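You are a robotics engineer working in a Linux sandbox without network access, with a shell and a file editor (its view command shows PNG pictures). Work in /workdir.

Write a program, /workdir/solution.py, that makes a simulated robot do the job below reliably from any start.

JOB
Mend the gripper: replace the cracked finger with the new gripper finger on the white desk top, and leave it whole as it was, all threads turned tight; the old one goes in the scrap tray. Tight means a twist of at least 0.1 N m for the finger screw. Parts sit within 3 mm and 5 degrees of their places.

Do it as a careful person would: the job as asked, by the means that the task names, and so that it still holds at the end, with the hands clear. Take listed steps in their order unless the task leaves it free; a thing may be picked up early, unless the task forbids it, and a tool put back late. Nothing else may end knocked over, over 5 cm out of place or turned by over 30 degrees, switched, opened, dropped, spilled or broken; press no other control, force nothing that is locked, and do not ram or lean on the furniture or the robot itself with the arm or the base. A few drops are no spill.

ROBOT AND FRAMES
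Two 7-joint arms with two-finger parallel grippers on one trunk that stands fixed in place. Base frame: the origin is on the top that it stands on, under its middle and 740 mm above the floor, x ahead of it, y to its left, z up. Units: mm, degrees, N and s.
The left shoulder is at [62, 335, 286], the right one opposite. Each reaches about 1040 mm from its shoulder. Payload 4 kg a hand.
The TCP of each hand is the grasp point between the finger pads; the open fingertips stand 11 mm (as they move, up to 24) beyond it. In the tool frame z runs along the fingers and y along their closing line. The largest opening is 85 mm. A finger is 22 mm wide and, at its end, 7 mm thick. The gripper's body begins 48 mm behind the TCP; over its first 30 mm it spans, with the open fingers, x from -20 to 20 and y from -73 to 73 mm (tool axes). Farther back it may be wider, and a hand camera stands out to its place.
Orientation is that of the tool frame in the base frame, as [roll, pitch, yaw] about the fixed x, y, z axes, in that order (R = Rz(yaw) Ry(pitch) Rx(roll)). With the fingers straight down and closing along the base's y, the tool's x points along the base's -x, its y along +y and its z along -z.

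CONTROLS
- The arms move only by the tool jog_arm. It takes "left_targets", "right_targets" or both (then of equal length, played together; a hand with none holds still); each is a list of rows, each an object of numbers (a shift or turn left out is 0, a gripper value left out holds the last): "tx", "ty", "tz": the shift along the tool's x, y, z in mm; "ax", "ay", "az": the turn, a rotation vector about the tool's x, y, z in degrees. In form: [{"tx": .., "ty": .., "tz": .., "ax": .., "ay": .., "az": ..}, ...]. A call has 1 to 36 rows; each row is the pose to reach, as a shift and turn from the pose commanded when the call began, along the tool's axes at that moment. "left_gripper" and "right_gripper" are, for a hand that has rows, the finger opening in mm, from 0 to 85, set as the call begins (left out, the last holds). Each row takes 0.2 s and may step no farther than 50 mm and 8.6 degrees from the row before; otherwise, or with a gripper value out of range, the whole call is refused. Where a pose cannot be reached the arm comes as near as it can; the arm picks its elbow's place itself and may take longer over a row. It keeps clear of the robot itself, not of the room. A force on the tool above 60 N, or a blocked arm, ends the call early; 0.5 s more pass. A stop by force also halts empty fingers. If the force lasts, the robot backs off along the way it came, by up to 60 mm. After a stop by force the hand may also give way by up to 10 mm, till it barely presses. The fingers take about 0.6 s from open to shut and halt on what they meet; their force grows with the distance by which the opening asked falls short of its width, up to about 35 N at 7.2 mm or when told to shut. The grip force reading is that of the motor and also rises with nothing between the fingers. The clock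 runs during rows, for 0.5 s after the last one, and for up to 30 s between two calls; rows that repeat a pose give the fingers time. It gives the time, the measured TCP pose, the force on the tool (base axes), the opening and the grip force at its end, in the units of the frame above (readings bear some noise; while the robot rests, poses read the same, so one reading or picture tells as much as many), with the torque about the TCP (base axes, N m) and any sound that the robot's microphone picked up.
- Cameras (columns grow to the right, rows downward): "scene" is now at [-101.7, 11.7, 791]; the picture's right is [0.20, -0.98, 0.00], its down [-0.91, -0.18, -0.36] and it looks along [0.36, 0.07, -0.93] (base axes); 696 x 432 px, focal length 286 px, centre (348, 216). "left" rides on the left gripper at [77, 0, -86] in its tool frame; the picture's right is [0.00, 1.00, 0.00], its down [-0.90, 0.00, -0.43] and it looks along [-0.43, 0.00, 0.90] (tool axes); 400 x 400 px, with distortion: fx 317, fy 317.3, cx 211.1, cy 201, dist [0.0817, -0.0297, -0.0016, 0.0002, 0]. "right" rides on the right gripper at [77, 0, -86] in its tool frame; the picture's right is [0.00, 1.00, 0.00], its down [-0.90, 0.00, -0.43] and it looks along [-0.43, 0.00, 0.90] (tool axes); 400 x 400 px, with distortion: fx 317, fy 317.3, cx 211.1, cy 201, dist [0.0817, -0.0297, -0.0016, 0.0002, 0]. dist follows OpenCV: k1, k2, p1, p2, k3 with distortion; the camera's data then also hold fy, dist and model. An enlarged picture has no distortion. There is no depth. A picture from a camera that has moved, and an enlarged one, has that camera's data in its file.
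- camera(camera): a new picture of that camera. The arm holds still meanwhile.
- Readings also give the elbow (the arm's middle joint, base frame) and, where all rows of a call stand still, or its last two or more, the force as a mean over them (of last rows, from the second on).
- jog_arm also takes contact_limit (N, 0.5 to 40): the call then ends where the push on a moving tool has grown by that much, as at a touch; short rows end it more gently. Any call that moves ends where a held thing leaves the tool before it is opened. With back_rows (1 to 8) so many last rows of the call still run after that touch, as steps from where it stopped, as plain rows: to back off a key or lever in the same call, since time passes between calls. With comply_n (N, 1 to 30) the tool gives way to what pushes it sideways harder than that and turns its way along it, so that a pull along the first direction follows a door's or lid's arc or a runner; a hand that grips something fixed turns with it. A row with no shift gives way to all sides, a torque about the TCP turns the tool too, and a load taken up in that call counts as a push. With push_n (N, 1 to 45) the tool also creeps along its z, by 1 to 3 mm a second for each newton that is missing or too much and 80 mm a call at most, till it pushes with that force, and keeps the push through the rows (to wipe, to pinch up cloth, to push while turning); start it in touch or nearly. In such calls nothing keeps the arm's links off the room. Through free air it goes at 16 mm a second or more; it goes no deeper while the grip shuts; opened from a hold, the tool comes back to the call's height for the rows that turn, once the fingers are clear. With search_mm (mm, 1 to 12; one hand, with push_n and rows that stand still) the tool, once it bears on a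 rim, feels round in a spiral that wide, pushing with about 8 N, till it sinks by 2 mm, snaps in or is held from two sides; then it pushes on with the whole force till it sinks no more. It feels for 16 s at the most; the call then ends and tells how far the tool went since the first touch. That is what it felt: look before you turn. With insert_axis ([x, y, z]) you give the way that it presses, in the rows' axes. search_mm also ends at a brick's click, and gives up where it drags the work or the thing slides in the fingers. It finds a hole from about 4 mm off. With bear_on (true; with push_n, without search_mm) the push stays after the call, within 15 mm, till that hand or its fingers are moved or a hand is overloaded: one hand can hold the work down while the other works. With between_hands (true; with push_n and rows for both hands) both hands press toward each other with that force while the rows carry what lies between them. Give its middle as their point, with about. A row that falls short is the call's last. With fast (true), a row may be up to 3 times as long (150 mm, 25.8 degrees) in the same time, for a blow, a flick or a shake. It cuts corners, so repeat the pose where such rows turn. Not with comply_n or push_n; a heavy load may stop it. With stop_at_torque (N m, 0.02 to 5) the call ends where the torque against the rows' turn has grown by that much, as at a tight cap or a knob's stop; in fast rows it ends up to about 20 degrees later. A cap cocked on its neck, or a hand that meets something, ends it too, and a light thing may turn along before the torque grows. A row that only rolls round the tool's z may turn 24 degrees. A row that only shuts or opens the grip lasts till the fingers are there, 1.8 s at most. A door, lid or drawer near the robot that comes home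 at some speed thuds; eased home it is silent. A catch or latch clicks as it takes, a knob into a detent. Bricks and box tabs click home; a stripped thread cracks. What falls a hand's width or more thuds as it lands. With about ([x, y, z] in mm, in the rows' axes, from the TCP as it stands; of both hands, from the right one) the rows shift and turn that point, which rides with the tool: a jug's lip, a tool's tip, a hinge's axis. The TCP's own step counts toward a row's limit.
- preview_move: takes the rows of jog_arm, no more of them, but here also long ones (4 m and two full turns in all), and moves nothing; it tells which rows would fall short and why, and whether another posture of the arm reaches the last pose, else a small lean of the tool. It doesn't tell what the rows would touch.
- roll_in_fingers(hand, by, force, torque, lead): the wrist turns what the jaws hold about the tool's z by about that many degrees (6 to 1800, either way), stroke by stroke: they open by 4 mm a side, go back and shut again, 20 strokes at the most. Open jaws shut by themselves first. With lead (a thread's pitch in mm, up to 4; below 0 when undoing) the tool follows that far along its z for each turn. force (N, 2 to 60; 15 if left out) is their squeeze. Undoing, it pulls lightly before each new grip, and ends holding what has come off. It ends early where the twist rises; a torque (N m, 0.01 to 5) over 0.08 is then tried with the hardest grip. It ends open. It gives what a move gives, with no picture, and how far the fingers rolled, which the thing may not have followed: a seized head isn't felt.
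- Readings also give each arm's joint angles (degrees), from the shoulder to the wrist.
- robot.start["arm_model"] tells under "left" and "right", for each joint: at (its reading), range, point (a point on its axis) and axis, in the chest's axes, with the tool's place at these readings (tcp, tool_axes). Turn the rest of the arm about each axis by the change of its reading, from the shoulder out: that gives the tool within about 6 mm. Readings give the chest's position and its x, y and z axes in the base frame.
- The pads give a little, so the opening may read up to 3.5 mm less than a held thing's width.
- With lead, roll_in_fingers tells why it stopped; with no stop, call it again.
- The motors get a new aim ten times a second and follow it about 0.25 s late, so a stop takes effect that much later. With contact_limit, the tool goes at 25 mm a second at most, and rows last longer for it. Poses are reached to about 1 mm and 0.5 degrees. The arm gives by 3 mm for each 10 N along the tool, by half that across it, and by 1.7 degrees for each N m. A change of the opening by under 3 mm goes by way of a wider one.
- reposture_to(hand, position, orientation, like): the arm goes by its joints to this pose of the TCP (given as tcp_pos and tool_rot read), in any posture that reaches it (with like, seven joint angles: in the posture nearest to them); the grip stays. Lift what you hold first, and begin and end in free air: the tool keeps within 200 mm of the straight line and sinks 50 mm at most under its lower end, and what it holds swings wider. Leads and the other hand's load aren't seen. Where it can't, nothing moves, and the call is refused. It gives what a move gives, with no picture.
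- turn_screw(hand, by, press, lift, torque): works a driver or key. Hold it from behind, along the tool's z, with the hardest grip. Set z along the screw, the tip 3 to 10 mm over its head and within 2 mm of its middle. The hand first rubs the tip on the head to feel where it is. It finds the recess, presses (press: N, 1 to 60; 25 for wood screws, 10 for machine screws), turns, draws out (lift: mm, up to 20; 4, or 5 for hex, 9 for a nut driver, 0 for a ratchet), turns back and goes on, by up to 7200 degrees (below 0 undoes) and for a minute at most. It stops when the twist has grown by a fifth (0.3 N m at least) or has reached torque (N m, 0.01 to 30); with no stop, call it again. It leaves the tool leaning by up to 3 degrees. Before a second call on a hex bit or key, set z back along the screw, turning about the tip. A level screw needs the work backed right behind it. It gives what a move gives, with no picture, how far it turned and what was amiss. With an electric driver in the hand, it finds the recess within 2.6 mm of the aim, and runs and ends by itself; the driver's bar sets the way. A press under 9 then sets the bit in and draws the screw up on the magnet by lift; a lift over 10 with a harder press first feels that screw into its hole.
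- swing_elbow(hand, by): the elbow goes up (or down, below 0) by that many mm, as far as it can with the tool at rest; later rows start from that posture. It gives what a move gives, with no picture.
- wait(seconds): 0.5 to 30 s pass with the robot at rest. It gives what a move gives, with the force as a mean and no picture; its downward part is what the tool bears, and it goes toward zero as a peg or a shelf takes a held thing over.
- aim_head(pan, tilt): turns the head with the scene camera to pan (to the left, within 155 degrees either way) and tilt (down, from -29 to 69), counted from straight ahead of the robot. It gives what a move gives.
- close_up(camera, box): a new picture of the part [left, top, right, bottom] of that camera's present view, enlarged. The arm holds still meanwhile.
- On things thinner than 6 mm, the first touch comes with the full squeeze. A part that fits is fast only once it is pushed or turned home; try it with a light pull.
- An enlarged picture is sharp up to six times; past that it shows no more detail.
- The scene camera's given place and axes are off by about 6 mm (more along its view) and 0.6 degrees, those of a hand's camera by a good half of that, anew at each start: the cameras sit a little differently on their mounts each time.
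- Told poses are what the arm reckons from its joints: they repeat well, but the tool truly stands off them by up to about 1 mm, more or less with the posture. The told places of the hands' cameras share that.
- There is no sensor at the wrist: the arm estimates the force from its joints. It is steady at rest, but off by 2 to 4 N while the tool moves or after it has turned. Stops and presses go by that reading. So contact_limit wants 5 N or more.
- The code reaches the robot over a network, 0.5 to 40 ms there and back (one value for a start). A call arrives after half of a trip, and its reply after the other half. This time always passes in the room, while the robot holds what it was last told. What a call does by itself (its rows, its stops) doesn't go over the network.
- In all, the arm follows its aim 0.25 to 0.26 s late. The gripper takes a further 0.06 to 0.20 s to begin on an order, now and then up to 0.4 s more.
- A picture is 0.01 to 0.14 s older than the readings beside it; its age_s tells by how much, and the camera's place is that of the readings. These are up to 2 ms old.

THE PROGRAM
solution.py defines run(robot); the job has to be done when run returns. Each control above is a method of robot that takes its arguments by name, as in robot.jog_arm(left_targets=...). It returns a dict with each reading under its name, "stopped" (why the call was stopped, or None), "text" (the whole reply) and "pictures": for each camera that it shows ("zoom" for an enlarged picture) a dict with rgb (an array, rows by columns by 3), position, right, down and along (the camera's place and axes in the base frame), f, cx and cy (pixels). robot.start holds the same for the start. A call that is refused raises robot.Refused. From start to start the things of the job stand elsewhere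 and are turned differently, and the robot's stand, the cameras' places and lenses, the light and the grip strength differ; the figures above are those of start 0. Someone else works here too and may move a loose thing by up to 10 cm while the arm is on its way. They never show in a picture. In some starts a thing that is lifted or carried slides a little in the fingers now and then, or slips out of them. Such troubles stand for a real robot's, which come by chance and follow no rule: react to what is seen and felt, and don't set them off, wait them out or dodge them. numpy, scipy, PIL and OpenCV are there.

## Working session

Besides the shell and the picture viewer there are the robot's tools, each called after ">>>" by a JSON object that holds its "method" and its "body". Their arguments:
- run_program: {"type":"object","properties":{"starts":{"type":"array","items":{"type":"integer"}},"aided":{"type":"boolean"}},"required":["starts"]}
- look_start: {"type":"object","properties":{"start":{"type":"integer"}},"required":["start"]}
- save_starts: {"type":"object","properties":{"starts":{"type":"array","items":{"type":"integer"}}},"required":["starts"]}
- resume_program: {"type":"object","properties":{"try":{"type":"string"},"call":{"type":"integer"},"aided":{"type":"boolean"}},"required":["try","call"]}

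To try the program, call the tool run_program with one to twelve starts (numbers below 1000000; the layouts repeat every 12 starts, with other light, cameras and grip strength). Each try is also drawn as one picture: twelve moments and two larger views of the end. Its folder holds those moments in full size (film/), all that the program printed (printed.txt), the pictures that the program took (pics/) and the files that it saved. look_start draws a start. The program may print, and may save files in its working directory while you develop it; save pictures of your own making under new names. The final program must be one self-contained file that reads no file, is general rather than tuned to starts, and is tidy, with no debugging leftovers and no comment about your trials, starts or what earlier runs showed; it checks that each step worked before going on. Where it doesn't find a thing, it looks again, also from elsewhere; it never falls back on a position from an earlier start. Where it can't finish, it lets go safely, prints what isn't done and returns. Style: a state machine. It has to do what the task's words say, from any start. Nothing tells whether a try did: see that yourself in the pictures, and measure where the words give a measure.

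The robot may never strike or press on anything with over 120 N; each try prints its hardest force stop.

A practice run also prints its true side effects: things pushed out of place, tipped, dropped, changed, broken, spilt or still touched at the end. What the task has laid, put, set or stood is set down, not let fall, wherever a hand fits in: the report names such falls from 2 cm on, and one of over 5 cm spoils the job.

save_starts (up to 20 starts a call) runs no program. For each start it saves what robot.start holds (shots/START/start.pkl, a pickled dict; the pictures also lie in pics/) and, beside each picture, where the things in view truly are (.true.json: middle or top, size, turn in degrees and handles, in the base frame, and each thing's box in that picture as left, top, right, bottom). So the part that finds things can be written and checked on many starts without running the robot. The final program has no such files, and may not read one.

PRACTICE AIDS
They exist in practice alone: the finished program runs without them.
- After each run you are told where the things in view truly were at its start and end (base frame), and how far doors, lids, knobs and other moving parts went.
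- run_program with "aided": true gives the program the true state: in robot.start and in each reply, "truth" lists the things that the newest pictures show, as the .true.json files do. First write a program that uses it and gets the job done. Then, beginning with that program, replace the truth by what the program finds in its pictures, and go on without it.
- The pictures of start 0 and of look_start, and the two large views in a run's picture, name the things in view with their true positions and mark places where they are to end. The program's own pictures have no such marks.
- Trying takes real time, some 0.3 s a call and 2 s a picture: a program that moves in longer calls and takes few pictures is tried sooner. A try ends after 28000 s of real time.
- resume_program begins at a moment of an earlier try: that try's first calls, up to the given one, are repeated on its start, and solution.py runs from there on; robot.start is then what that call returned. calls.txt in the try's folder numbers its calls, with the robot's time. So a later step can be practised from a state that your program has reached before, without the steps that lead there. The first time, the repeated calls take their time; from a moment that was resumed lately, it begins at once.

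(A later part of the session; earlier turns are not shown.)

View /workdir/runs/061_start106/film.png

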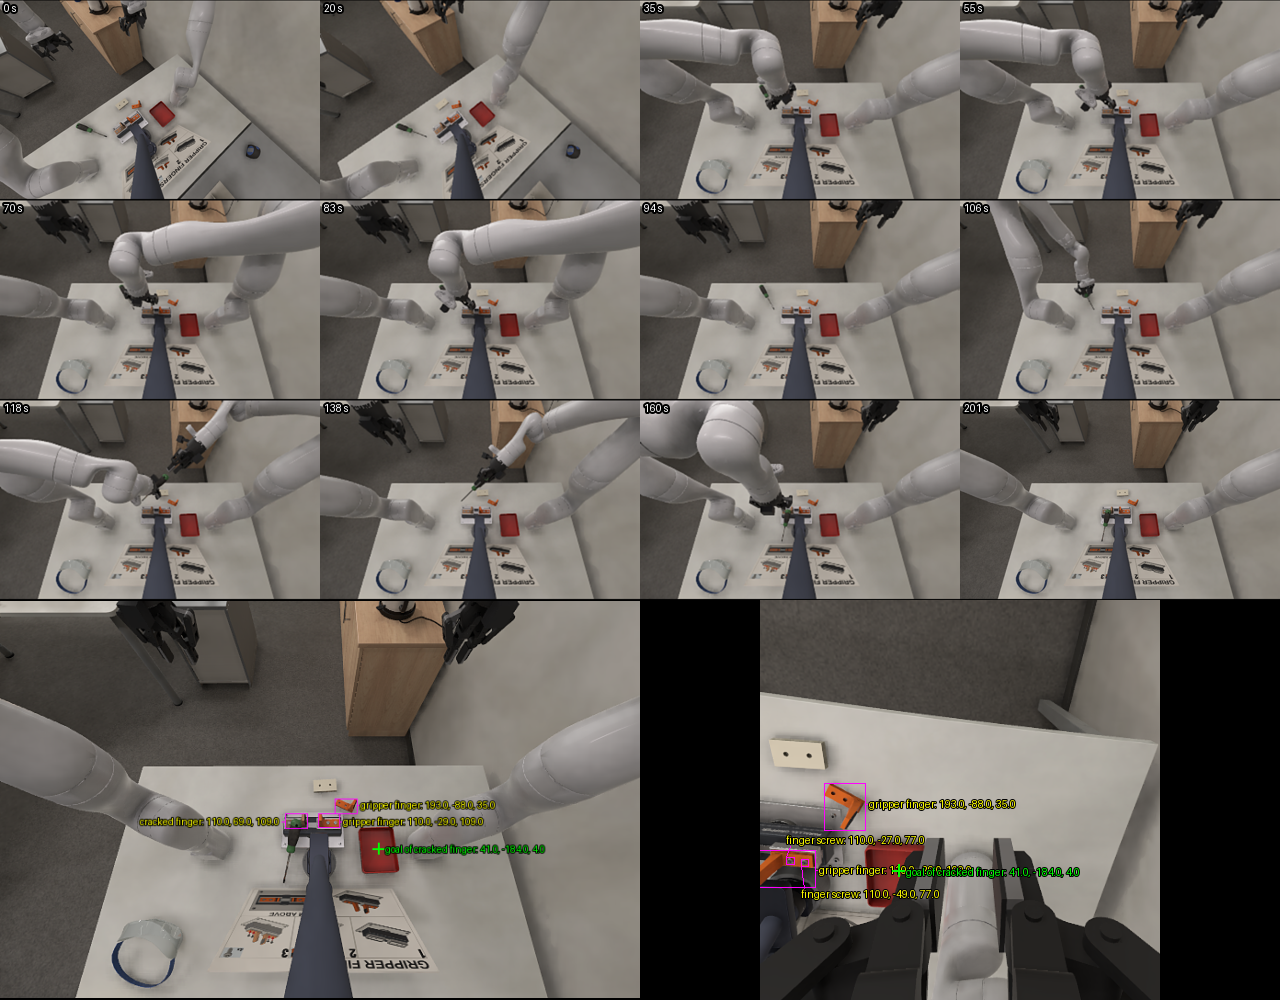

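```bash
cd /workdir && grep -n -E "^(==|STROKE|PRESS|AIM|take_old)" runs/061_start109/log.txt | sed -n '1,140p' | cut -c1-170
```

```text
1:== rise call 0 t 0 cpu 1
6:== survey call 4 t 19 cpu 1
19:== calibrate call 12 t 20 cpu 4
69:== pick_driver call 39 t 84 cpu 9
84:== pass_driver call 50 t 103 cpu 10
92:PRESS short -0.11
97:== undo_screws call 60 t 124 cpu 11
111:PRESS short 2.50
118:AIM 0 [ 0.29 -0.43  0.  ]
123:STROKE h 1.20 stop False swing 49 torque [ 0.17 -0.18 -0.6 ] tip [ -0.59  -0.49 155.8 ] place [ 0.29 -0.43  0.  ] room 178
128:STROKE h 1.50 stop False swing 49 torque [ 0.18 -0.12 -0.44] tip [ -0.59  -0.49 155.8 ] place [ 0.29 -0.43  0.  ] room 178
133:STROKE h 1.70 stop False swing 49 torque [ 0.17 -0.28 -0.43] tip [ -0.59  -0.49 155.8 ] place [ 0.29 -0.43  0.  ] room 178
138:STROKE h 2.00 stop False swing 49 torque [ 0.36 -0.22 -0.52] tip [ -0.59  -0.49 155.8 ] place [ 0.29 -0.43  0.  ] room 176
143:STROKE h 2.20 stop False swing 49 torque [-0.09 -0.12 -0.59] tip [ -0.59  -0.49 155.8 ] place [ 0.29 -0.43  0.  ] room 176
148:STROKE h 2.51 stop False swing 49 torque [ 0.46 -0.16 -0.51] tip [ -0.59  -0.49 155.8 ] place [ 0.29 -0.43  0.  ] room 174
153:STROKE h 2.60 stop False swing 49 torque [-0.11 -0.16 -0.52] tip [ -0.59  -0.49 155.8 ] place [ 0.29 -0.43  0.  ] room 175
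158:STROKE h 3.00 stop False swing 49 torque [ 0.62 -0.16 -0.48] tip [ -0.59  -0.49 155.8 ] place [ 0.29 -0.43  0.  ] room 174
163:STROKE h 3.10 stop False swing 49 torque [ 0.27 -0.25 -0.48] tip [ -0.59  -0.49 155.8 ] place [ 0.29 -0.43  0.  ] room 173
168:STROKE h 3.50 stop False swing 49 torque [ 0.1  -0.36 -0.55] tip [ -0.59  -0.49 155.8 ] place [ 0.29 -0.43  0.  ] room 173
173:STROKE h 3.60 stop True swing 39 torque [ 0.03 -0.39 -0.34] tip [ -0.59  -0.49 155.8 ] place [ 0.29 -0.43  0.  ] room 176
178:STROKE h 3.80 stop True swing 10 torque [ 0.16 -0.25 -0.37] tip [ -0.59  -0.49 155.8 ] place [ 0.29 -0.43  0.  ] room 186
183:STROKE h 3.70 stop True swing 29 torque [ 0.05 -0.11 -0.34] tip [ -0.59  -0.49 155.8 ] place [ 0.29 -0.43  0.  ] room 182
188:STROKE h 3.90 stop True swing 11 torque [-0.05  0.17 -0.34] tip [ -0.59  -0.49 155.8 ] place [ 0.29 -0.43  0.  ] room 187
193:STROKE h 3.90 stop True swing 18 torque [-0.13 -0.17 -0.4 ] tip [ -0.59  -0.49 155.8 ] place [ 0.29 -0.43  0.  ] room 187
198:STROKE h 5.00 stop True swing -7 torque [ 0.13  0.12 -0.41] tip [ -0.59  -0.49 155.8 ] place [ 0.29 -0.43  0.  ] room 193
203:STROKE h 5.21 stop True swing 2 torque [ 0.05 -0.09 -0.35] tip [ -0.59  -0.49 155.8 ] place [ 0.29 -0.43  0.  ] room 190
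208:STROKE h 5.00 stop True swing 2 torque [-0.15 -0.31 -0.35] tip [ -0.59  -0.49 155.8 ] place [ 0.29 -0.43  0.  ] room 190
213:STROKE h 4.01 stop True swing 26 torque [-0.12  0.22 -0.41] tip [ -0.59  -0.49 155.8 ] place [ 0.29 -0.43  0.  ] room 185
218:STROKE h 5.00 stop True swing 7 torque [ 0.13  0.02 -0.26] tip [ -0.59  -0.49 155.8 ] place [ 0.29 -0.43  0.  ] room 190
224:AIM 1 [0.19 0.13 0.  ]
229:STROKE h 1.20 stop False swing 49 torque [ 0.28 -0.03 -0.42] tip [ -0.59  -0.49 155.8 ] place [0.19 0.13 0.  ] room 186
234:STROKE h 1.40 stop False swing 49 torque [ 0.23  0.03 -0.49] tip [ -0.59  -0.49 155.8 ] place [0.19 0.13 0.  ] room 186
239:STROKE h 1.70 stop False swing 49 torque [ 0.1  -0.1  -0.48] tip [ -0.59  -0.49 155.8 ] place [0.19 0.13 0.  ] room 186
244:STROKE h 1.90 stop False swing 49 torque [ 0.06 -0.08 -0.47] tip [ -0.59  -0.49 155.8 ] place [0.19 0.13 0.  ] room 185
249:STROKE h 2.20 stop False swing 49 torque [ 0.22 -0.1  -0.5 ] tip [ -0.59  -0.49 155.8 ] place [0.19 0.13 0.  ] room 185
254:STROKE h 2.20 stop False swing 49 torque [ 0.45 -0.01 -0.5 ] tip [ -0.59  -0.49 155.8 ] place [0.19 0.13 0.  ] room 186
259:STROKE h 2.40 stop False swing 49 torque [ 0.07  0.02 -0.38] tip [ -0.59  -0.49 155.8 ] place [0.19 0.13 0.  ] room 185
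264:STROKE h 2.90 stop False swing 49 torque [ 0.35 -0.15 -0.35] tip [ -0.59  -0.49 155.8 ] place [0.19 0.13 0.  ] room 184
269:STROKE h 3.10 stop False swing 49 torque [ 0.28 -0.4  -0.48] tip [ -0.59  -0.49 155.8 ] place [0.19 0.13 0.  ] room 183
274:STROKE h 3.10 stop False swing 49 torque [ 0.19 -0.32 -0.47] tip [ -0.59  -0.49 155.8 ] place [0.19 0.13 0.  ] room 182
279:STROKE h 3.50 stop False swing 49 torque [ 0.57 -0.11 -0.39] tip [ -0.59  -0.49 155.8 ] place [0.19 0.13 0.  ] room 182
284:STROKE h 3.80 stop True swing 16 torque [ 0.38 -0.22 -0.38] tip [ -0.59  -0.49 155.8 ] place [0.19 0.13 0.  ] room 189
289:STROKE h 4.61 stop True swing -12 torque [ 0.05  0.13 -0.3 ] tip [ -0.59  -0.49 155.8 ] place [0.19 0.13 0.  ] room 192
294:STROKE h 3.71 stop True swing 11 torque [ 0.26 -0.15 -0.26] tip [ -0.59  -0.49 155.8 ] place [0.19 0.13 0.  ] room 189
299:STROKE h 3.81 stop True swing 26 torque [ 0.25 -0.33 -0.42] tip [ -0.59  -0.49 155.8 ] place [0.19 0.13 0.  ] room 187
304:STROKE h 4.50 stop True swing -12 torque [-0.05  0.23 -0.43] tip [ -0.59  -0.49 155.8 ] place [0.19 0.13 0.  ] room 193
306:== take_old_finger call 190 t 392 cpu 12
323:PRESS short 10.90
325:PRESS short 10.71
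327:PRESS short 10.62
330:take_old_finger: a screw still holds the cracked finger
331:== recover call 207 t 422 cpu 14
334:== undo_screws call 209 t 424 cpu 14
351:PRESS short 2.50
358:AIM 0 [ 0.19 -0.09  0.  ]
363:STROKE h 4.00 stop True swing 4 torque [-0.01 -0.1  -0.41] tip [ -2.13   0.36 155.78] place [ 0.19 -0.09  0.  ] room 188
368:STROKE h 5.00 stop True swing -1 torque [ 0.08  0.07 -0.43] tip [ -2.13   0.36 155.78] place [ 0.19 -0.09  0.  ] room 192
373:STROKE h 4.20 stop True swing 6 torque [ 0.07 -0.05 -0.34] tip [ -2.13   0.36 155.78] place [ 0.19 -0.09  0.  ] room 190
378:STROKE h 5.30 stop True swing -10 torque [-0.21  0.04 -0.37] tip [ -2.13   0.36 155.78] place [ 0.19 -0.09  0.  ] room 195
383:STROKE h 4.20 stop True swing 36 torque [ 0.16 -0.25 -0.41] tip [ -2.13   0.36 155.78] place [ 0.19 -0.09  0.  ] room 184
388:STROKE h 4.50 stop True swing 23 torque [ 0.12  0.08 -0.4 ] tip [ -2.13   0.36 155.78] place [ 0.19 -0.09  0.  ] room 188
393:STROKE h 4.70 stop True swing 28 torque [ 0.08 -0.24 -0.43] tip [ -2.13   0.36 155.78] place [ 0.19 -0.09  0.  ] room 187
399:AIM 1 [0.13 0.2  0.  ]
404:STROKE h 3.80 stop True swing 21 torque [ 0.3  -0.07 -0.3 ] tip [ -2.13   0.36 155.78] place [0.13 0.2  0.  ] room 191
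409:STROKE h 3.60 stop True swing 21 torque [ 0.09 -0.13 -0.4 ] tip [ -2.13   0.36 155.78] place [0.13 0.2  0.  ] room 192
414:STROKE h 4.60 stop True swing -13 torque [-0.07  0.   -0.36] tip [ -2.13   0.36 155.78] place [0.13 0.2  0.  ] room 196
419:STROKE h 4.70 stop True swing -2 torque [ 0.12  0.05 -0.35] tip [ -2.13   0.36 155.78] place [0.13 0.2  0.  ] room 196
424:STROKE h 4.60 stop True swing -6 torque [ 0.17  0.2  -0.34] tip [ -2.13   0.36 155.78] place [0.13 0.2  0.  ] room 197
429:STROKE h 3.90 stop True swing 49 torque [ 0.02  0.02 -0.35] tip [ -2.13   0.36 155.78] place [0.13 0.2  0.  ] room 188
434:STROKE h 3.90 stop True swing 14 torque [ 0.18  0.11 -0.39] tip [ -2.13   0.36 155.78] place [0.13 0.2  0.  ] room 195
439:STROKE h 4.00 stop True swing 17 torque [-0.06  0.06 -0.29] tip [ -2.13   0.36 155.78] place [0.13 0.2  0.  ] room 192
444:STROKE h 4.80 stop True swing -5 torque [ 0.02 -0.24 -0.33] tip [ -2.13   0.36 155.78] place [0.13 0.2  0.  ] room 197
446:== take_old_finger call 282 t 560 cpu 15
463:PRESS short 11.10
465:PRESS short 10.40
467:PRESS short 10.31
470:take_old_finger: a screw still holds the cracked finger
471:== recover call 299 t 585 cpu 18
474:== undo_screws call 301 t 587 cpu 18
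491:PRESS short 2.50
498:AIM 0 [-0.03 -0.37  0.  ]
503:STROKE h 4.80 stop True swing 27 torque [ 0.24  0.   -0.37] tip [ -2.45  -0.11 155.68] place [-0.03 -0.37  0.  ] room 184
508:STROKE h 5.90 stop True swing 11 torque [-0.13 -0.1  -0.35] tip [ -2.45  -0.11 155.68] place [-0.03 -0.37  0.  ] room 190
513:STROKE h 4.90 stop True swing 26 torque [ 0.17 -0.06 -0.44] tip [ -2.45  -0.11 155.68] place [-0.03 -0.37  0.  ] room 186
518:STROKE h 5.60 stop True swing -0 torque [ 0.26 -0.16 -0.38] tip [ -2.45  -0.11 155.68] place [-0.03 -0.37  0.  ] room 195
523:STROKE h 5.10 stop True swing 17 torque [ 0.09 -0.42 -0.46] tip [ -2.45  -0.11 155.68] place [-0.03 -0.37  0.  ] room 189
528:STROKE h 5.20 stop True swing 17 torque [ 0.34 -0.29 -0.4 ] tip [ -2.45  -0.11 155.68] place [-0.03 -0.37  0.  ] room 189
534:AIM 1 [ 0.13 -0.08  0.  ]
539:STROKE h 5.00 stop True swing 3 torque [-0.15  0.15 -0.37] tip [ -2.45  -0.11 155.68] place [ 0.13 -0.08  0.  ] room 194
544:STROKE h 5.10 stop True swing -13 torque [-0.05  0.21 -0.32] tip [ -2.45  -0.11 155.68] place [ 0.13 -0.08  0.  ] room 197
549:STROKE h 5.00 stop True swing -15 torque [-0.23 -0.11 -0.31] tip [ -2.45  -0.11 155.68] place [ 0.13 -0.08  0.  ] room 197
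554:STROKE h 3.90 stop True swing 26 torque [ 0.11  0.02 -0.31] tip [ -2.45  -0.11 155.68] place [ 0.13 -0.08  0.  ] room 191
559:STROKE h 5.10 stop True swing 30 torque [ 0.19  0.08 -0.37] tip [ -2.45  -0.11 155.68] place [ 0.13 -0.08  0.  ] room 191
564:STROKE h 4.30 stop True swing 32 torque [ 0.04 -0.18 -0.41] tip [ -2.45  -0.11 155.68] place [ 0.13 -0.08  0.  ] room 192
566:== take_old_finger call 362 t 697 cpu 19
583:PRESS short 10.69
585:PRESS short 10.51
587:PRESS short 10.41
590:take_old_finger: a screw still holds the cracked finger
591:== recover call 379 t 722 cpu 22
594:== undo_screws call 381 t 724 cpu 22
611:PRESS short 2.40
618:AIM 0 [ 0.36 -0.21  0.  ]
623:STROKE h 3.99 stop True swing 28 torque [ 0.19  0.16 -0.37] tip [ -2.88   0.19 156.78] place [ 0.36 -0.21  0.  ] room 184
628:STROKE h 5.09 stop True swing 1 torque [ 0.19  0.29 -0.35] tip [ -2.88   0.19 156.78] place [ 0.36 -0.21  0.  ] room 192
633:STROKE h 4.09 stop True swing 8 torque [ 0.1   0.11 -0.34] tip [ -2.88   0.19 156.78] place [ 0.36 -0.21  0.  ] room 189
638:STROKE h 4.20 stop True swing 15 torque [ 0.15 -0.17 -0.36] tip [ -2.88   0.19 156.78] place [ 0.36 -0.21  0.  ] room 189
643:STROKE h 5.39 stop True swing -4 torque [ 0.11 -0.04 -0.37] tip [ -2.88   0.19 156.78] place [ 0.36 -0.21  0.  ] room 192
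648:STROKE h 4.39 stop True swing 28 torque [ 0.54  0.52 -0.43] tip [ -2.88   0.19 156.78] place [ 0.36 -0.21  0.  ] room 186
653:STROKE h 4.59 stop True swing 26 torque [ 0.13 -0.06 -0.36] tip [ -2.88   0.19 156.78] place [ 0.36 -0.21  0.  ] room 187
658:STROKE h 4.39 stop True swing 3 torque [-0.22  0.1  -0.34] tip [ -2.88   0.19 156.78] place [ 0.36 -0.21  0.  ] room 192
664:AIM 1 [ 0.12 -0.15  0.  ]
669:STROKE h 3.49 stop True swing 33 torque [ 0.31 -0.18 -0.31] tip [ -2.88   0.19 156.78] place [ 0.12 -0.15  0.  ] room 187
674:STROKE h 3.50 stop True swing 17 torque [ 0.08 -0.12 -0.41] tip [ -2.88   0.19 156.78] place [ 0.12 -0.15  0.  ] room 193
679:STROKE h 4.80 stop True swing -4 torque [ 0.26 -0.22 -0.3 ] tip [ -2.88   0.19 156.78] place [ 0.12 -0.15  0.  ] room 195
684:STROKE h 3.69 stop True swing 43 torque [-0.01 -0.24 -0.45] tip [ -2.88   0.19 156.78] place [ 0.12 -0.15  0.  ] room 187
689:STROKE h 3.79 stop True swing 10 torque [ 0.03 -0.08 -0.46] tip [ -2.88   0.19 156.78] place [ 0.12 -0.15  0.  ] room 193
694:STROKE h 4.89 stop True swing -0 torque [ 0.07  0.1  -0.34] tip [ -2.88   0.19 156.78] place [ 0.12 -0.15  0.  ] room 195
696:== take_old_finger call 448 t 847 cpu 23
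713:PRESS short 10.09
715:PRESS short 10.01
717:PRESS short 9.79
720:take_old_finger: a screw still holds the cracked finger
721:== recover call 465 t 875 cpu 25
724:== undo_screws call 467 t 877 cpu 25
741:PRESS short 2.50
748:AIM 0 [-0.24  0.12  0.  ]
753:STROKE h 5.31 stop True swing -1 torque [-0.17  0.17 -0.37] tip [ -3.39  -0.21 155.65] place [-0.24  0.12  0.  ] room 193
758:STROKE h 5.90 stop True swing -12 torque [ 0.13 -0.17 -0.36] tip [ -3.39  -0.21 155.65] place [-0.24  0.12  0.  ] room 196
763:STROKE h 5.51 stop True swing -0 torque [-0.1  -0.17 -0.29] tip [ -3.39  -0.21 155.65] place [-0.24  0.12  0.  ] room 194
768:STROKE h 5.51 stop True swing 1 torque [ 0.34  0.04 -0.29] tip [ -3.39  -0.21 155.65] place [-0.24  0.12  0.  ] room 197
773:STROKE h 5.71 stop True swing 1 torque [-0.17  0.02 -0.39] tip [ -3.39  -0.21 155.65] place [-0.24  0.12  0.  ] room 197
778:STROKE h 5.51 stop True swing 1 torque [ 0.26 -0.02 -0.4 ] tip [ -3.39  -0.21 155.65] place [-0.24  0.12  0.  ] room 198
784:AIM 1 [-0.12  0.03  0.  ]
789:STROKE h 5.11 stop True swing 14 torque [ 0.07 -0.1  -0.42] tip [ -3.39  -0.21 155.65] place [-0.12  0.03  0.  ] room 195
794:STROKE h 5.11 stop True swing 39 torque [ 0.2  -0.08 -0.34] tip [ -3.39  -0.21 155.65] place [-0.12  0.03  0.  ] room 192
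799:STROKE h 5.41 stop True swing -7 torque [ 0.1   0.02 -0.36] tip [ -3.39  -0.21 155.65] place [-0.12  0.03  0.  ] room 197
804:STROKE h 5.31 stop True swing 9 torque [ 0.29  0.14 -0.32] tip [ -3.39  -0.21 155.65] place [-0.12  0.03  0.  ] room 196
809:STROKE h 5.41 stop True swing 10 torque [-0.1  -0.42 -0.41] tip [ -3.39  -0.21 155.65] place [-0.12  0.03  0.  ] room 197
814:STROKE h 5.41 stop True swing 30 torque [ 0.15  0.11 -0.36] tip [ -3.39  -0.21 155.65] place [-0.12  0.03  0.  ] room 196
```

```bash
cd /workdir && cat src/b_motion.py
```

```text
# ---------------------------------------------------------------- the arms and the room

UPPER_ARM, FOREARM, WRIST_TO_TCP = 421.0, 314.4, 310.0
JOINT_SIGNS = {"left": (-1, 1, 1, 1, 1, 1, 1), "right": (1, 1, -1, 1, -1, 1, -1)}
SWIVELS = np.radians([0, -10, 10, -22, 22, -36, 36, -52, 52])
FINGERTIP = 24.0            # how far the nearly shut fingertips stand beyond the TCP
LOW_ROOM = 275.0            # below this height, unknown things may stand around the work
SHOULDER_ROOM = 405.0       # the robot itself takes up this much to each side
SIDE_ROOM = 620.0           # a work place leaves about this much room to each side of the work
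BUSY = 8.0                  # the cost of freeing a hand, in the measure of the postures' costs
PARKINGS = [(-7, 320), (0, 240), (30, 260), (30, 190), (60, 250), (60, 190), (90, 240), (150, 190)]     # bearing, reach
NOTHING = np.zeros((0, 4))
CELL = 5.0                  # of the maps of the ground
GROUND = np.stack(np.meshgrid(np.arange(-400, 900, CELL), np.arange(-800, 800, CELL), [0], indexing="ij"), -1)[:, :, 0]
HAND_BALLS = np.vstack([
    balls_along((0, 0, -310), (0, 0, -190), 4, 46), balls_along((0, 0, -160), (0, 0, -100), 3, 41),
    balls_along((56, -24, -142), (56, 24, -142), 2, 28), [[88, 0, -93, 23], [-34, 0, -98, 25]],
    balls_along((0, -18, -60), (0, 18, -60), 2, 22), balls_along((0, -56, -76), (0, 56, -76), 2, 15)])
BODY = 8 + len(HAND_BALLS)  # so many balls stand for an arm and its hand; those of fingers and load follow
MAST_BALLS = balls_along((0, 0, 113), (-150, 0, 790), 24, 22)
MAST_BOXES = [(level((0, 0, 25), 0), (48, 48, 25)), (level((0, 0, 72), 0), (34, 34, 23)),
              (level((-6, 0, 105), 0), (84, 26, 10))]


def spin_matrices(axis, angles):
    cos, sin = np.cos(angles), np.sin(angles)
    first, second = (0, 1) if axis == 2 else (2, 0)
    matrices = np.zeros(angles.shape + (3, 3))
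    matrices[..., axis, axis] = 1
    matrices[..., first, first] = matrices[..., second, second] = cos
    matrices[..., second, first], matrices[..., first, second] = sin, -sin
    return matrices


def zyz_branches(matrices):
    """Both sets of z-y-z angles of each rotation, stacked on the last axis but one."""
    middle = np.arccos(np.clip(matrices[..., 2, 2], -1, 1))
    first = np.arctan2(matrices[..., 1, 2], matrices[..., 0, 2])
    last = np.arctan2(matrices[..., 2, 1], -matrices[..., 2, 0])
    return np.stack([np.stack([first, middle, last], -1),
                     np.stack([first + np.pi, -middle, last + np.pi], -1)], -2)


class Arm:
    """Shoulder-elbow-wrist model of an arm, close enough to choose postures and paths."""

    def __init__(self, name, start):
        model = start["arm_model"][name]
        self.shoulder = np.array(start["chest position"]) + (*model["point"][0][:2], 0)
        self.limits = np.array(model["range"], float)
        self.signs = np.array(JOINT_SIGNS[name])
        self.column = balls_along((*self.shoulder[:2], 20), self.shoulder, 8, 52)
        self.upright = balls_along(self.shoulder, self.shoulder + (0, 0, UPPER_ARM), 10, 52)    # when parked

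    def postures(self, poses):
        """Joint angles [pose, option, 7] for each elbow place and branch of the shoulder; NaN out of reach."""
        rotations = poses[:, None, :3, :3]
        line = poses[:, None, :3, 3] - WRIST_TO_TCP * rotations[..., 2] - self.shoulder
        length, along = norm(line)[..., None], unit(line)
        ahead = (UPPER_ARM ** 2 - FOREARM ** 2 + length ** 2) / (2 * length)
        radius = np.sqrt(np.maximum(UPPER_ARM ** 2 - ahead ** 2, 1.0))
        up = unit((0, 0, 1) - along * along[..., 2:])
        aside = np.cos(SWIVELS)[:, None] * up + np.sin(SWIVELS)[:, None] * np.cross(along, up)
        elbow = ahead * along + radius * aside
        upper, fore = unit(elbow), unit(line - elbow)
        hinge = unit(np.cross(upper, fore))
        at_elbow = np.stack([np.cross(hinge, upper), hinge, upper], -1)
        bend = np.arccos(np.clip((upper * fore).sum(-1), -1, 1))
        at_wrist = at_elbow @ spin_matrices(1, bend)
        joints = np.empty(bend.shape + (2, 7))
        joints[..., :3] = zyz_branches(at_elbow)
        joints[..., 3] = bend[..., None]
        joints[..., 4:] = zyz_branches(at_wrist.swapaxes(-1, -2) @ (rotations * (-1, -1, 1)))[..., :1, :]
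        joints = wrap(np.degrees(joints) * self.signs).reshape(len(poses), -1, 7)
        joints[np.abs(ahead[:, 0, 0]) >= UPPER_ARM] = np.nan
        return joints

    def skeleton(self, joints):
        """Elbow, wrist, TCP and tool axes at these joint angles."""
        angles = np.radians(joints * self.signs)
        chain = list(itertools.accumulate(
            (spin_matrices(2 - i % 2, angles[..., i]) for i in range(7)), np.matmul))
        elbow = self.shoulder + UPPER_ARM * chain[2][..., 2]
        wrist = elbow + FOREARM * chain[4][..., 2]
        return elbow, wrist, wrist + WRIST_TO_TCP * chain[6][..., 2], chain[6] * (-1, -1, 1)

    def balls(self, joints, tool_balls):
        """Centres [..., n, 3] and radii of the balls that stand for the moving arm and its tool."""
        elbow, wrist, tcp, axes = self.skeleton(joints)
        links = [self.shoulder + (elbow - self.shoulder) * s for s in (0.45, 0.65, 0.85, 1)]
        links += [elbow + (wrist - elbow) * s for s in (0.2, 0.4, 0.6, 0.8)]
        tool = tcp[..., None, :] + tool_balls[:, :3] @ axes.swapaxes(-1, -2)
        return np.concatenate([np.stack(links, -2), tool], -2), np.r_[[50] * 8, tool_balls[:, 3]]

    def strain(self, joints):
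        """A cost that grows toward the ends of the joints' ranges and toward a straight elbow or wrist."""
        share = (joints - self.limits.mean(1)) / (np.diff(self.limits)[:, 0] / 2)
        within = ((joints > self.limits[:, 0] + 4) & (joints < self.limits[:, 1] - 4)).all(-1)
        straight = (np.maximum(35 - joints[..., [3, 5]], 0) / 12) ** 2
        return np.where(within, 3 * (share ** 10).sum(-1) + (0.5 * share[..., [2, 4]] ** 2 + straight).sum(-1), np.inf)


def look_up(ground_map, points):
    """The values of a map of the ground under these points."""
    cells = (np.asarray(points)[..., None, :2] - GROUND[0, 0, :2]) / CELL
    return ndimage.map_coordinates(ground_map, np.moveaxis(cells, -1, 0), order=1, mode="nearest")[..., 0]


class Room:
    """What the arms must keep off: the desk, the mast, the known things and all unknown ground."""

    def __init__(self):
        self.things = {}                                # name -> list of (pose, half sizes)
        self.middle = None                              # of the work
        self.remote = np.full(GROUND.shape[:2], 1e4)    # map of how far it is to the ground that the work takes up
        self.bare = np.zeros(GROUND.shape[:2])          # map of how far around the desk has been seen bare

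    @property
    def sides(self):
        """Beyond these, a wall may stand."""
        right, left = (0, 0) if self.middle is None else (self.middle[1] - SIDE_ROOM, self.middle[1] + SIDE_ROOM)
        return min(right, -SHOULDER_ROOM), max(left, SHOULDER_ROOM)

    def claim(self, things, margin=0.0):
        """Counts the ground within the outline of these things, less a margin, as taken up by the work."""
        corners = np.vstack([apply(pose, np.array(list(itertools.product((-1, 1), repeat=3))) * half)
                             for thing in things for pose, half in self.things[thing]])
        normals = rings([1], 15).T
        self.remote = np.minimum(self.remote, (GROUND @ normals - (corners @ normals).max(0)).max(-1) + margin)

    def knows(self, point):
        """Whether the point lies among the work or on bare desk, and so not on some other thing."""
        return look_up(self.remote, point) < 40 or look_up(self.bare, point + rings((20, 40, 60), 30)).max() > 45

    def boxes(self, but=()):
        return MAST_BOXES + [box for name, boxes in self.things.items() if name not in but for box in boxes]

    def clearance(self, centres, radii, balls, near=()):
        """The least gap between each set of balls and the room; fingers and load may touch the near things."""
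        height = centres[..., 2]
        gap = np.max([height - LOW_ROOM, 0.9 * (95 + 0.45 * height - look_up(self.remote, centres)),
                      look_up(self.bare, centres) - 8], axis=0)
        gap[..., :BODY] = np.minimum(gap, height)[..., :BODY]
        gap = np.minimum(gap, np.minimum(centres[..., 1] - self.sides[0], self.sides[1] - centres[..., 1]))
        gap = np.minimum(gap, gap_to_boxes(centres, self.boxes(but=near)))
        if near:
            gap[..., :BODY] = np.minimum(gap[..., :BODY], gap_to_boxes(centres[..., :BODY, :], self.boxes()))
        squares = (centres ** 2).sum(-1)[..., None] - 2 * centres @ balls[:, :3].T + (balls[:, :3] ** 2).sum(-1)
        gap = np.minimum(gap, (np.sqrt(np.maximum(squares, 0)) - balls[:, 3]).min(-1))
        return (gap - radii).min(-1)


class Link:
    """The robot's controls, with the newest readings."""

    def __init__(self, robot):
        self.robot = robot
        self.readings = dict(robot.start)

    def call(self, control, **arguments):
        try:
            reply = getattr(self.robot, control)(**arguments)
        except self.robot.Refused as refusal:
            raise Refusal(f"{control} was refused: {refusal}") from None
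        self.readings.update(reply)
        return reply


class Hand:
    """One arm with its gripper: straight moves, touches and checked travel."""

    def __init__(self, name, link, room):
        self.name, self.link, self.room = name, link, room
        self.arm = Arm(name, link.robot.start)
        side = np.sign(self.arm.shoulder[1])
        self.parkings = [level((*self.arm.shoulder[:2], 430), side * outward) @ downward((reach, 0, 0), 0)
                         for outward, reach in PARKINGS]
        self.home = self.parkings[0]
        self.other = None
        self.held, self.grasp = None, None          # the held part's name, and how it is held
        self.stopover = None                        # where it is to be put down on its way, if anywhere
        self.aim = self.pose                        # the pose last commanded
        self.shunned = []                           # poses that could not be reached, or showed nothing

    def reading(self, what):
        return np.array(self.link.readings[f"{self.name}_{what}"], float)

    @property
    def pose(self):
        axes = Rotation.from_euler("xyz", self.reading("tool_rot"), degrees=True).as_matrix()
        return frame(self.reading("tcp_pos"), axes)

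    @property
    def opening(self):
        return float(self.reading("opening"))

    @property
    def joints(self):
        return self.reading("joint angles")

    @property
    def load(self):
        return load_of(self.held, self.grasp) if self.held else NOTHING

    @property
    def busy(self):
        """What it costs to free this hand for other work."""
        return BUSY if self.held else 0.0

    # planning

    def tool_balls(self, opening=None, load=None):
        half = (self.opening if opening is None else opening) / 2
        finger = [(x, half + 3, z, 5.5) for x in (-6, 6) for z in (16, 0)]
        finger += [(0, half + 18, -26, 14), (0, half / 2 + 37, -52, 14)]
        fingers = [(x, side * y, z, radius) for side in (-1, 1) for x, y, z, radius in finger]
        return np.vstack([HAND_BALLS, fingers, self.load if load is None else load])

    def body(self, joints=None, opening=None, load=None):
        """The balls of the arm and its tool in one or more postures."""
        centres, radii = self.arm.balls(self.joints if joints is None else joints, self.tool_balls(opening, load))
        return np.c_[centres.reshape(-1, 3), np.resize(radii, centres.size // 3)]

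    def clearance(self, joints, tool_balls, others, near=()):
        """Gap to the room and to the other arm's balls; to the own column for all but the upper arm."""
        centres, radii = self.arm.balls(joints, tool_balls)
        balls = np.vstack([MAST_BALLS, self.other.arm.column, others])
        own = norm(centres[..., 8:, None, :] - self.arm.column[:, :3]) - self.arm.column[:, 3]
        return np.minimum(self.room.clearance(centres, radii, balls, near), (own.min(-1) - radii[8:]).min(-1))

    def elbow_room(self, joints):
        """The gap between the arm's two long links and all else."""
        centres, radii = self.arm.balls(joints, HAND_BALLS)
        balls = np.vstack([MAST_BALLS, self.other.arm.column, self.other.body()])
        return self.room.clearance(centres[:8], radii[:8], balls)

    def plan(self, poses, opening=None, load=None, near=(), others=None):
        """Cost and joint angles of the best posture for all these poses, with the other arm parked."""
        joints = self.arm.postures(np.array(poses))
        cost = self.arm.strain(joints).max(0) + np.repeat(SWIVELS ** 2 * 2, 2)
        cost[(np.abs(np.diff(joints, axis=0)) > 150).any((0, 2))] = np.inf
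        usable = np.isfinite(cost)
        if usable.any():
            others = self.other.arm.upright if others is None else others
            gap = self.clearance(joints[:, usable], self.tool_balls(opening, load), others, near).min(0)
            cost[usable] += np.where(gap > 2, (np.maximum(30 - gap, 0) / 14) ** 2, np.inf)
        best = int(np.argmin(cost))
        failures = sum(min(distance(poses[0], pose), distance(poses[-1], pose)) < 35 for pose in self.shunned)
        return cost[best] + 4 * failures, joints[:, best]

    # straight moves

    def check_loads(self):
        for hand in (self, self.other):
            if hand.held and hand.opening < 3:
                thing, hand.held = hand.held, None
                raise Slip(thing, hand.pose[:3, 3])

    def play(self, poses, grip=None, **options):
        """Passes through the poses, a row each; returns why it stopped, or None."""
        for first in range(0, len(poses), 36):
            part = poses[first:first + 36]
            rows = [dict(zip(("tx", "ty", "tz", "ax", "ay", "az"), map(float, np.r_[difference(self.aim, pose)])))
                    for pose in part]
            if grip is not None:
                options[f"{self.name}_gripper"] = float(grip)
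            reply = self.link.call("jog_arm", **{f"{self.name}_targets": rows}, **options)
            short = "out of reach" in reply["text"]
            self.aim = self.pose if reply["stopped"] or short else part[-1]
            self.check_loads()
            if short:
                raise FellShort(f"the {self.name} hand fell short of its aim")
            if reply["stopped"]:
                return reply["stopped"]
        return None

    def line(self, target, step=45.0):
        offset, spin = difference(self.aim, target)
        count = max(1, int(np.ceil(max(norm(offset) / step, norm(spin) / 8.3))))
        return [between(self.aim, target, (i + 1) / count) for i in range(count)]

    def move(self, target, grip=None, step=45.0, **options):
        """A straight move through free air."""
        stopped = self.play(self.line(target, step), grip, **options)
        if stopped:
            raise Trouble(f"the {self.name} hand was stopped: {stopped}")

    def touch(self, target, force, step=3.0):
        """Moves slowly toward the target; tells whether something was met on the way."""
        return self.play(self.line(target, step), contact_limit=force) is not None

    def press(self, target, limit=14.0):
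        """Leans toward a target just inside a surface; returns by how much the hand stays short of it."""
        way = unit(target[:3, 3] - self.aim[:3, 3])
        self.touch(target, limit)
        return float((target[:3, 3] - self.pose[:3, 3]) @ way)

    def feel(self, target, step=2.0):
        """Moves slowly toward the target until the hand bears on something; tells whether it does."""
        ahead = frame(2.5 * unit(target[:3, 3] - self.aim[:3, 3]))
        while self.touch(target, 3 * step, step):
            if self.press(ahead @ self.pose) > 1.4:
                return True
            if (target[:3, 3] - self.aim[:3, 3]) @ ahead[:3, 3] <= 0:
                break
        return False

    def shut_on(self, thing, grasp, stopover=None):
        """Shuts the fingers on a part; if the width is not that part's, opens them again and says no."""
        self.play([self.aim], 0)
        if abs(self.opening - grasp.width) > 2 + 0.17 * grasp.width:
            self.release(max(grasp.opening, min(self.opening + 10, 85)))
            return False
        self.held, self.grasp, self.stopover = thing, grasp, stopover
        return True

    def take(self, thing, grasp, stopover=None):
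        if not self.shut_on(thing, grasp, stopover):
            raise Trouble(f"the {self.name} hand has not got the {thing}")

    def release(self, opening=None):
        self.held = None
        self.play([self.aim], opening or self.grasp.opening)

    def lift(self):
        self.move(raised(self.aim, 16), step=8)
        self.move(raised(self.aim, 64), step=22)

    def set_down(self, at):
        """Lowers the held part to about this pose of the tool until it bears, and lets it go."""
        self.move(raised(at, 15), step=25)
        self.feel(raised(at, -8))
        self.move(raised(self.pose, -0.5))
        self.release()

    def back_off(self):
        """Gets clear of whatever the hand has been working at."""
        self.aim = self.pose
        if not self.held and self.opening < 3:
            self.release(20)
        drawn = self.aim if self.held else self.aim @ shift(z=-35)
        hemmed_in = self.clearance(self.joints, self.tool_balls(), self.other.body()) < 15
        if hemmed_in and np.nanmin(self.arm.strain(self.arm.postures(raised(drawn, 50)[None]))) < 10:
            self.move(drawn, step=20)
            self.move(raised(drawn, 50), step=20)

    # travel by the joints

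    def reposture(self, target, joints):
        """One leg by the joints; tells whether the robot agreed to it."""
        angles = Rotation.from_matrix(target[:3, :3]).as_euler("xyz", degrees=True)
        try:
            reply = self.link.call("reposture_to", hand=self.name, position=target[:3, 3].tolist(),
                                   orientation=angles.tolist(), like=joints.tolist())
        except Refusal:
            return False
        self.aim = self.pose if reply["stopped"] else target
        self.check_loads()
        if reply["stopped"]:
            raise Trouble(f"the {self.name} hand was stopped: {reply['stopped']}")
        return True

    def leg_cost(self, start, end, others):
        """The cost of going straight by the joints between two postures; infinite if unsafe."""
        path = np.linspace(start, end, 21)
        tcp = self.arm.skeleton(path)[2]
        bulge = norm(tcp - np.linspace(tcp[0], tcp[-1], 21)).max()
        if bulge > 170 or tcp[:, 2].min() < tcp[[0, -1], 2].min() - 35:
            return np.inf
        gaps = self.clearance(path, self.tool_balls(), others)
        wanted = np.minimum(np.minimum(gaps[0] - 3 + 0.15 * norm(tcp - tcp[0]),
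                                       gaps[-1] - 3 + 0.15 * norm(tcp - tcp[-1])), 35)
        lack = np.maximum(wanted - gaps, 0).max()
        carrying = 2 * bulge + norm(np.diff(tcp, axis=0)).sum() * tcp[:, 2].mean() / 1000 if self.held else 0.0
        return np.inf if lack > 20 else 25 + np.abs(end - start).max() + lack ** 2 + carrying

    def waypoints(self, start, goal, others):
        """Clear poses on and above the way between two postures, each with a posture to match."""
        wishes = [(self.home, start), (self.home, goal)]
        ends = self.arm.skeleton(np.array([start, goal]))[2]
        for like, point in zip(np.linspace(start, goal, 5)[1:-1], np.linspace(*ends, 5)[1:-1]):
            wishes.append((frame(point, self.arm.skeleton(like)[3]), like))
        for share in (0, 0.5, 1):
            like = start + share * (goal - start)
            pose = frame(*self.arm.skeleton(like)[2:])
            inward = (*unit(self.home[:2, 3] - pose[:2, 3]), 0)
            wishes += [(frame(np.multiply(inward, across) + (0, 0, up)) @ pose, like)
                       for across, up in ((0, 80), (0, 170), (90, 120), (150, 260))] + [(pose @ shift(z=-110), like)]
        for pose, like in wishes:
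            options = self.arm.postures(pose[None])[0]
            cost = self.arm.strain(options) + np.nan_to_num(norm(options - like)) / 30
            best = options[np.argmin(cost)]
            if np.isfinite(cost.min()) and self.clearance(best, self.tool_balls(), others) > 25:
                yield pose, best

    def travel(self, target, joints):
        """Goes by the joints to a pose in free air, by way of higher poses where need be."""
        others = self.other.body()
        stops = [(self.pose, self.joints), (target, joints)] + list(self.waypoints(self.joints, joints, others))
        costs = np.zeros((len(stops), len(stops)))
        for i, k in itertools.combinations(range(len(stops)), 2):
            costs[i, k] = costs[k, i] = self.leg_cost(stops[i][1], stops[k][1], others)
        here = refusals = 0
        while here != 1:
            following = dijkstra(costs, indices=1, return_predecessors=True)[1][here]
            if following < 0 or refusals > 3:
                self.shunned.append(target)
                self.other.shunned.append(self.other.pose)
                raise Blocked(f"no clear way for the {self.name} arm")
            if self.reposture(*stops[following]):
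                here = following
            else:
                costs[here, following] = costs[following, here] = np.inf
                refusals += following == 1

    def gap_to(self, balls, joints=None):
        own = self.body(joints)
        return (norm(own[:, None, :3] - balls[:, :3]) - own[:, None, 3] - balls[:, 3]).min()

    def park(self, away_from):
        """Goes to the parking place that keeps best out of the way of these balls.

        A hand that holds something stays low over the desk, abreast of the work, and moves no more than it must."""
        def cost(option):
            pose, (effort, (joints,)) = option
            if not np.isfinite(effort):
                return np.inf
            if self.held:
                effort += ((pose[0, 3] - self.room.middle[0]) / 90) ** 2 + pose[2, 3] / 50
                effort += 5 * (distance(self.pose, pose) > 10)
            return (effort + (max(150 - self.gap_to(away_from, joints), 0) / 35) ** 2 + norm(joints - self.joints) / 200
                    + max(self.arm.shoulder[0] - pose[0, 3], 0) / 20)

        poses = [raised(pose, by) for pose in self.parkings for by in ((-190, -100, 40) if self.held else (0,))]
        best = min(((pose, self.plan([pose], others=NOTHING)) for pose in poses), key=cost)
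        if not np.isfinite(cost(best)):
            raise Blocked(f"no place to park the {self.name} arm")
        pose, (_, (joints,)) = best
        if distance(self.pose, pose) > 10:
            self.travel(pose, joints)

    def go(self, target, postures):
        """Travels to the first of the planned postures, once the other arm is out of the way of them all."""
        self.other.park(self.body(np.vstack([postures, np.linspace(self.joints, postures[0], 4)])))
        self.travel(target, postures[0])
```

```bash
cd /workdir && cat src/d_parts.py; cat dev/env.py; ls runs/061_start106 runs/061_start106/pics | head -70
```

```text
# ---------------------------------------------------------------- the loose parts and how they are held

class Grasp:
    """The tool's pose in a part's frame, the part's width between the pads, and a cost."""

    def __init__(self, pose, width, penalty=0.0):
        self.pose, self.width, self.penalty = pose, width, penalty
        self.opening = 7 + 1.45 * width         # with which the hand comes and goes

    def fits(self, place):
        """Whether it comes from above and keeps the fingertips off the ground."""
        at = place @ self.pose
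        return at[2, 2] < -0.45 and apply(at, [(-11, 0, FINGERTIP), (11, 0, FINGERTIP)])[:, 2].min() > 0.5


def either_way(at, back, width, penalty=0.0):
    """Two grasps that come down the z axis of a frame, with the camera on one side and on the other."""
    return [Grasp(at @ downward((0, 0, back), azimuth), width, penalty + azimuth / 300) for azimuth in (0, 180)]


def joined(lists):
    return list(itertools.chain.from_iterable(lists))


def driver_grasps(along, width, penalty=0.0):
    """Across the screwdriver, so far from its rear end."""
    back = FINGERTIP - min(width, 9)
    return joined(either_way(shift(x=along) @ turn(x=roll) @ turn(y=pitch - DRIVER_DIP),
                             back + abs(roll) / 7 + abs(pitch) / 14, width,
                             penalty + (pitch / 20) ** 2 + (roll / 12) ** 2)
                  for pitch in (0, -12, 12, -24, 24, -34, 34) for roll in (0, -14, 14, -28, 28))


def head_pinches(lean):
    """By the head of a lying screw, the hand leaning toward the head, with the lower corner of the fingertips."""
    inward = 11.0 if abs(lean) < 25 else 3.4
    depth = (4.7 - inward * np.sin(np.radians(abs(lean)))) / np.cos(np.radians(lean))
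    at = shift(z=2) @ turn(y=SCREW_TILT - lean) @ shift(x=np.sign(lean) * (11 - inward))
    return either_way(at, FINGERTIP - depth, HEAD_WIDTH, abs(lean) / 30)


# A finger: by the sides of its upright; a fallen one also by its corner, by its foot or by the faces of its upright.
UPRIGHT_GRASPS = joined(either_way(shift(-25, 0, 60) @ turn(y=lean), 15, 22.5, (lean / 28) ** 2)
                        for lean in (0, 15, -15, 30, -30, 45, 60))
FALLEN_GRASPS = joined(
    [either_way(shift(-19, 0, 11) @ turn(y=45), FINGERTIP, 24, 1), either_way(shift(18, 0, 4) @ turn(y=90), 14, 24, 2)]
    + [either_way(shift(-24, 0, 8) @ turn(y=lean), 14, 24, 1) for lean in (-160, -132, -104)]
    + [either_way(shift(-24.5, 0, 44) @ turn(z=90) @ turn(y=lean), FINGERTIP - 2, 12, 2)
       for lean in (-90, -55, -35, -15, 15, 35, 55, 90)])

# A screw: standing in a finger, clear of the upright; lying, so that its shank sticks out; and in any way at all.
STANDING = SHANK - FOOT         # a loose screw's head stands so high over the foot
SCREW_PLACES = [frame(hole + (0, 0, STANDING)) for hole in HOLES]
STANDING_PINCHES = (either_way(shift(3, 0, -3), FINGERTIP, HEAD_WIDTH)
                    + either_way(shift(1, 0, -0.9) @ turn(y=12), FINGERTIP, HEAD_WIDTH, 2.4))
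CORNER_PINCHES = head_pinches(55)
LOOSE_PINCHES = joined([head_pinches(lean) for lean in (0, -35, 35, 55)] + [
    either_way(shift(z=2) @ turn(y=180), FINGERTIP - 1.3, HEAD_WIDTH)] + [
    either_way(shift(0, aside, -4.5) @ turn(y=SCREW_TILT) @ turn(z=90), FINGERTIP - 3, 17, 4) for aside in (0, -7, 7)])

# The screwdriver: by its neck, so that the other hand can take it; a fallen one also by its grip or its shaft.
NECK_WIDTH, HANDLE_WIDTH, SHAFT_WIDTH = 27.0, 33.5, 6.5
NECK_GRASPS = [grasp for grasp in driver_grasps(NECK, NECK_WIDTH) if grasp.pose[0, 2] - 0.1 * grasp.pose[0, 0] < 0.45]
DRIVER_GRASPS = joined([driver_grasps(NECK, NECK_WIDTH),
                        driver_grasps(22, HANDLE_WIDTH), driver_grasps(52, HANDLE_WIDTH),
                        driver_grasps(130, SHAFT_WIDTH, 6), driver_grasps(170, SHAFT_WIDTH, 9)])

# The first of a part's rests is how it is wanted; from tipped it sinks into a rest from which it can be righted.
Part = namedtuple("Part", "rests tipped grasps balls")
FINGER_PART = Part(FINGER_RESTS, resting(FINGER, turn(x=42) @ FINGER_RESTS[-1]), UPRIGHT_GRASPS + FALLEN_GRASPS,
                   np.vstack([balls_along((-22, 0, 4), (22, 0, 4), 3, 14),
                              balls_along((-22, 0, 28), (-25, 0, 58), 2, 15)]))
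SCREW_PART = Part(SCREW_RESTS, shift(z=12) @ turn(y=130), LOOSE_PINCHES, balls_along((0, 0, 0), (0, 0, -8), 2, 6))
DRIVER_PART = Part([shift(z=13) @ turn(y=DRIVER_DIP) @ shift(x=-NECK)], None, DRIVER_GRASPS,
                   np.vstack([balls_along((14, 0, 0), (96, 0, 0), 5, 17), balls_along((120, 0, 0), (200, 0, 0), 5, 5)]))
PARTS = {"new finger": FINGER_PART, "old finger": FINGER_PART, "screw": SCREW_PART, "screwdriver": DRIVER_PART}

# What the arms keep off: (middle, half sizes) in each thing's frame. The seat stands for the whole gripper.
FINGER_BOXES = [((0, 0, 4), (32, 12, 4)), ((-23, 0, 39), (9, 12, 31))]
BOXES = {"seat": [((-49, 0, -69), (98, 60, 5)), ((-49, 0, -41), (88, 27, 30)), ((-49, 0, -2), (86, 17, 10)),
                  ((-24, 0, 36), (9, 13, 34)), ((-74, 0, 36), (9, 13, 34))],
         "tray": [((68, 0, 14), (2, 55, 14)), ((-68, 0, 14), (2, 55, 14)),
                  ((0, 53, 14), (70, 2, 14)), ((0, -53, 14), (70, 2, 14))],
         "screwdriver": [((109, 0, 0), (95, 16, 16))], "screw": [((0, 0, -4), (5, 5, 9))],
         "new finger": FINGER_BOXES, "old finger": FINGER_BOXES}


def load_of(thing, grasp):
    """The balls of a held part, in the tool frame."""
    return moved_balls(inverse(grasp.pose), PARTS[thing].balls)


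def middle_of(thing, pose):
    return apply(pose, PARTS[thing].balls[:, :3].mean(0)) if thing in PARTS else pose[:3, 3]
import sys; sys.path.insert(0,'/workdir/dev')
import glob as _g
for _f in sorted(_g.glob('/workdir/src/*.py')): exec(compile(open(_f).read(),_f,'exec'))
from data import *
np.set_printoptions(precision=2,suppress=True,linewidth=190)
def tool(p,h=None):
    h=h or p['camera']; r=p['readings']; return frame(r[h+'_tcp_pos'],Rotation.from_euler('xyz',r[h+'_tool_rot'],degrees=True).as_matrix())
def white_of(P,cam):
    W=[]
    for p in P:
        if p['camera']==cam and p['f']<400:
            rgb=p['rgb'].reshape(-1,3).astype(np.float32)+4; b=rgb[rgb[:,1]>=np.percentile(rgb[:,1],70)]; W.append(np.median(b/b[:,1:2],axis=0))
    return np.median(W,axis=0) if W else np.float32([1.05,1,0.9])
def views(run,corr=None):
    P=load(run); W={c:white_of(P,c) for c in('scene','left','right')}
    for p in P: p['white']=W[p['camera']]
    return P
def V(p,c=np.eye(4)): return View(p,c,p['white'])
def snapshot(path):
    import io
    class R:
        start=pickle.load(open('/workdir/shots/1/start.pkl','rb'))
    class U(pickle.Unpickler):
        def persistent_load(s,k): return R if k=='robot' else globals()[k]
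    return U(open(_g.glob('/workdir/runs/'+path)[0],'rb')).load()
runs/061_start106:
calls.txt
film
film.png
log.txt
pics
printed.txt
rec.pkl
snap_0000_rise.pkl
snap_0005_survey.pkl
snap_0013_calibrate.pkl
snap_0038_pick_driver.pkl
snap_0049_pass_driver.pkl
snap_0059_undo_screws.pkl
snap_0069_recover.pkl
snap_0070_find_lost.pkl
snap_0082_give_up.pkl
snap_0082_pick_driver.pkl
snap_0082_recover.pkl
solution.py

runs/061_start106/pics:
000_left.json
000_left.png
000_right.json
000_right.png
000_scene.json
000_scene.png
009_zoom.json
009_zoom.png
010_zoom.json
010_zoom.png
011_zoom.json
011_zoom.png
012_zoom.json
012_zoom.png
013_zoom.json
013_zoom.png
014_zoom.json
014_zoom.png
015_zoom.json
015_zoom.png
018_zoom.json
018_zoom.png
020_zoom.json
020_zoom.png
023_zoom.json
023_zoom.png
026_zoom.json
026_zoom.png
029_zoom.json
029_zoom.png
031_zoom.json
031_zoom.png
036_zoom.json
036_zoom.png
038_zoom.json
038_zoom.png
041_zoom.json
041_zoom.png
043_zoom.json
043_zoom.png
046_zoom.json
046_zoom.png
048_zoom.json
048_zoom.png
054_zoom.json
054_zoom.png
056_zoom.json
056_zoom.png
```

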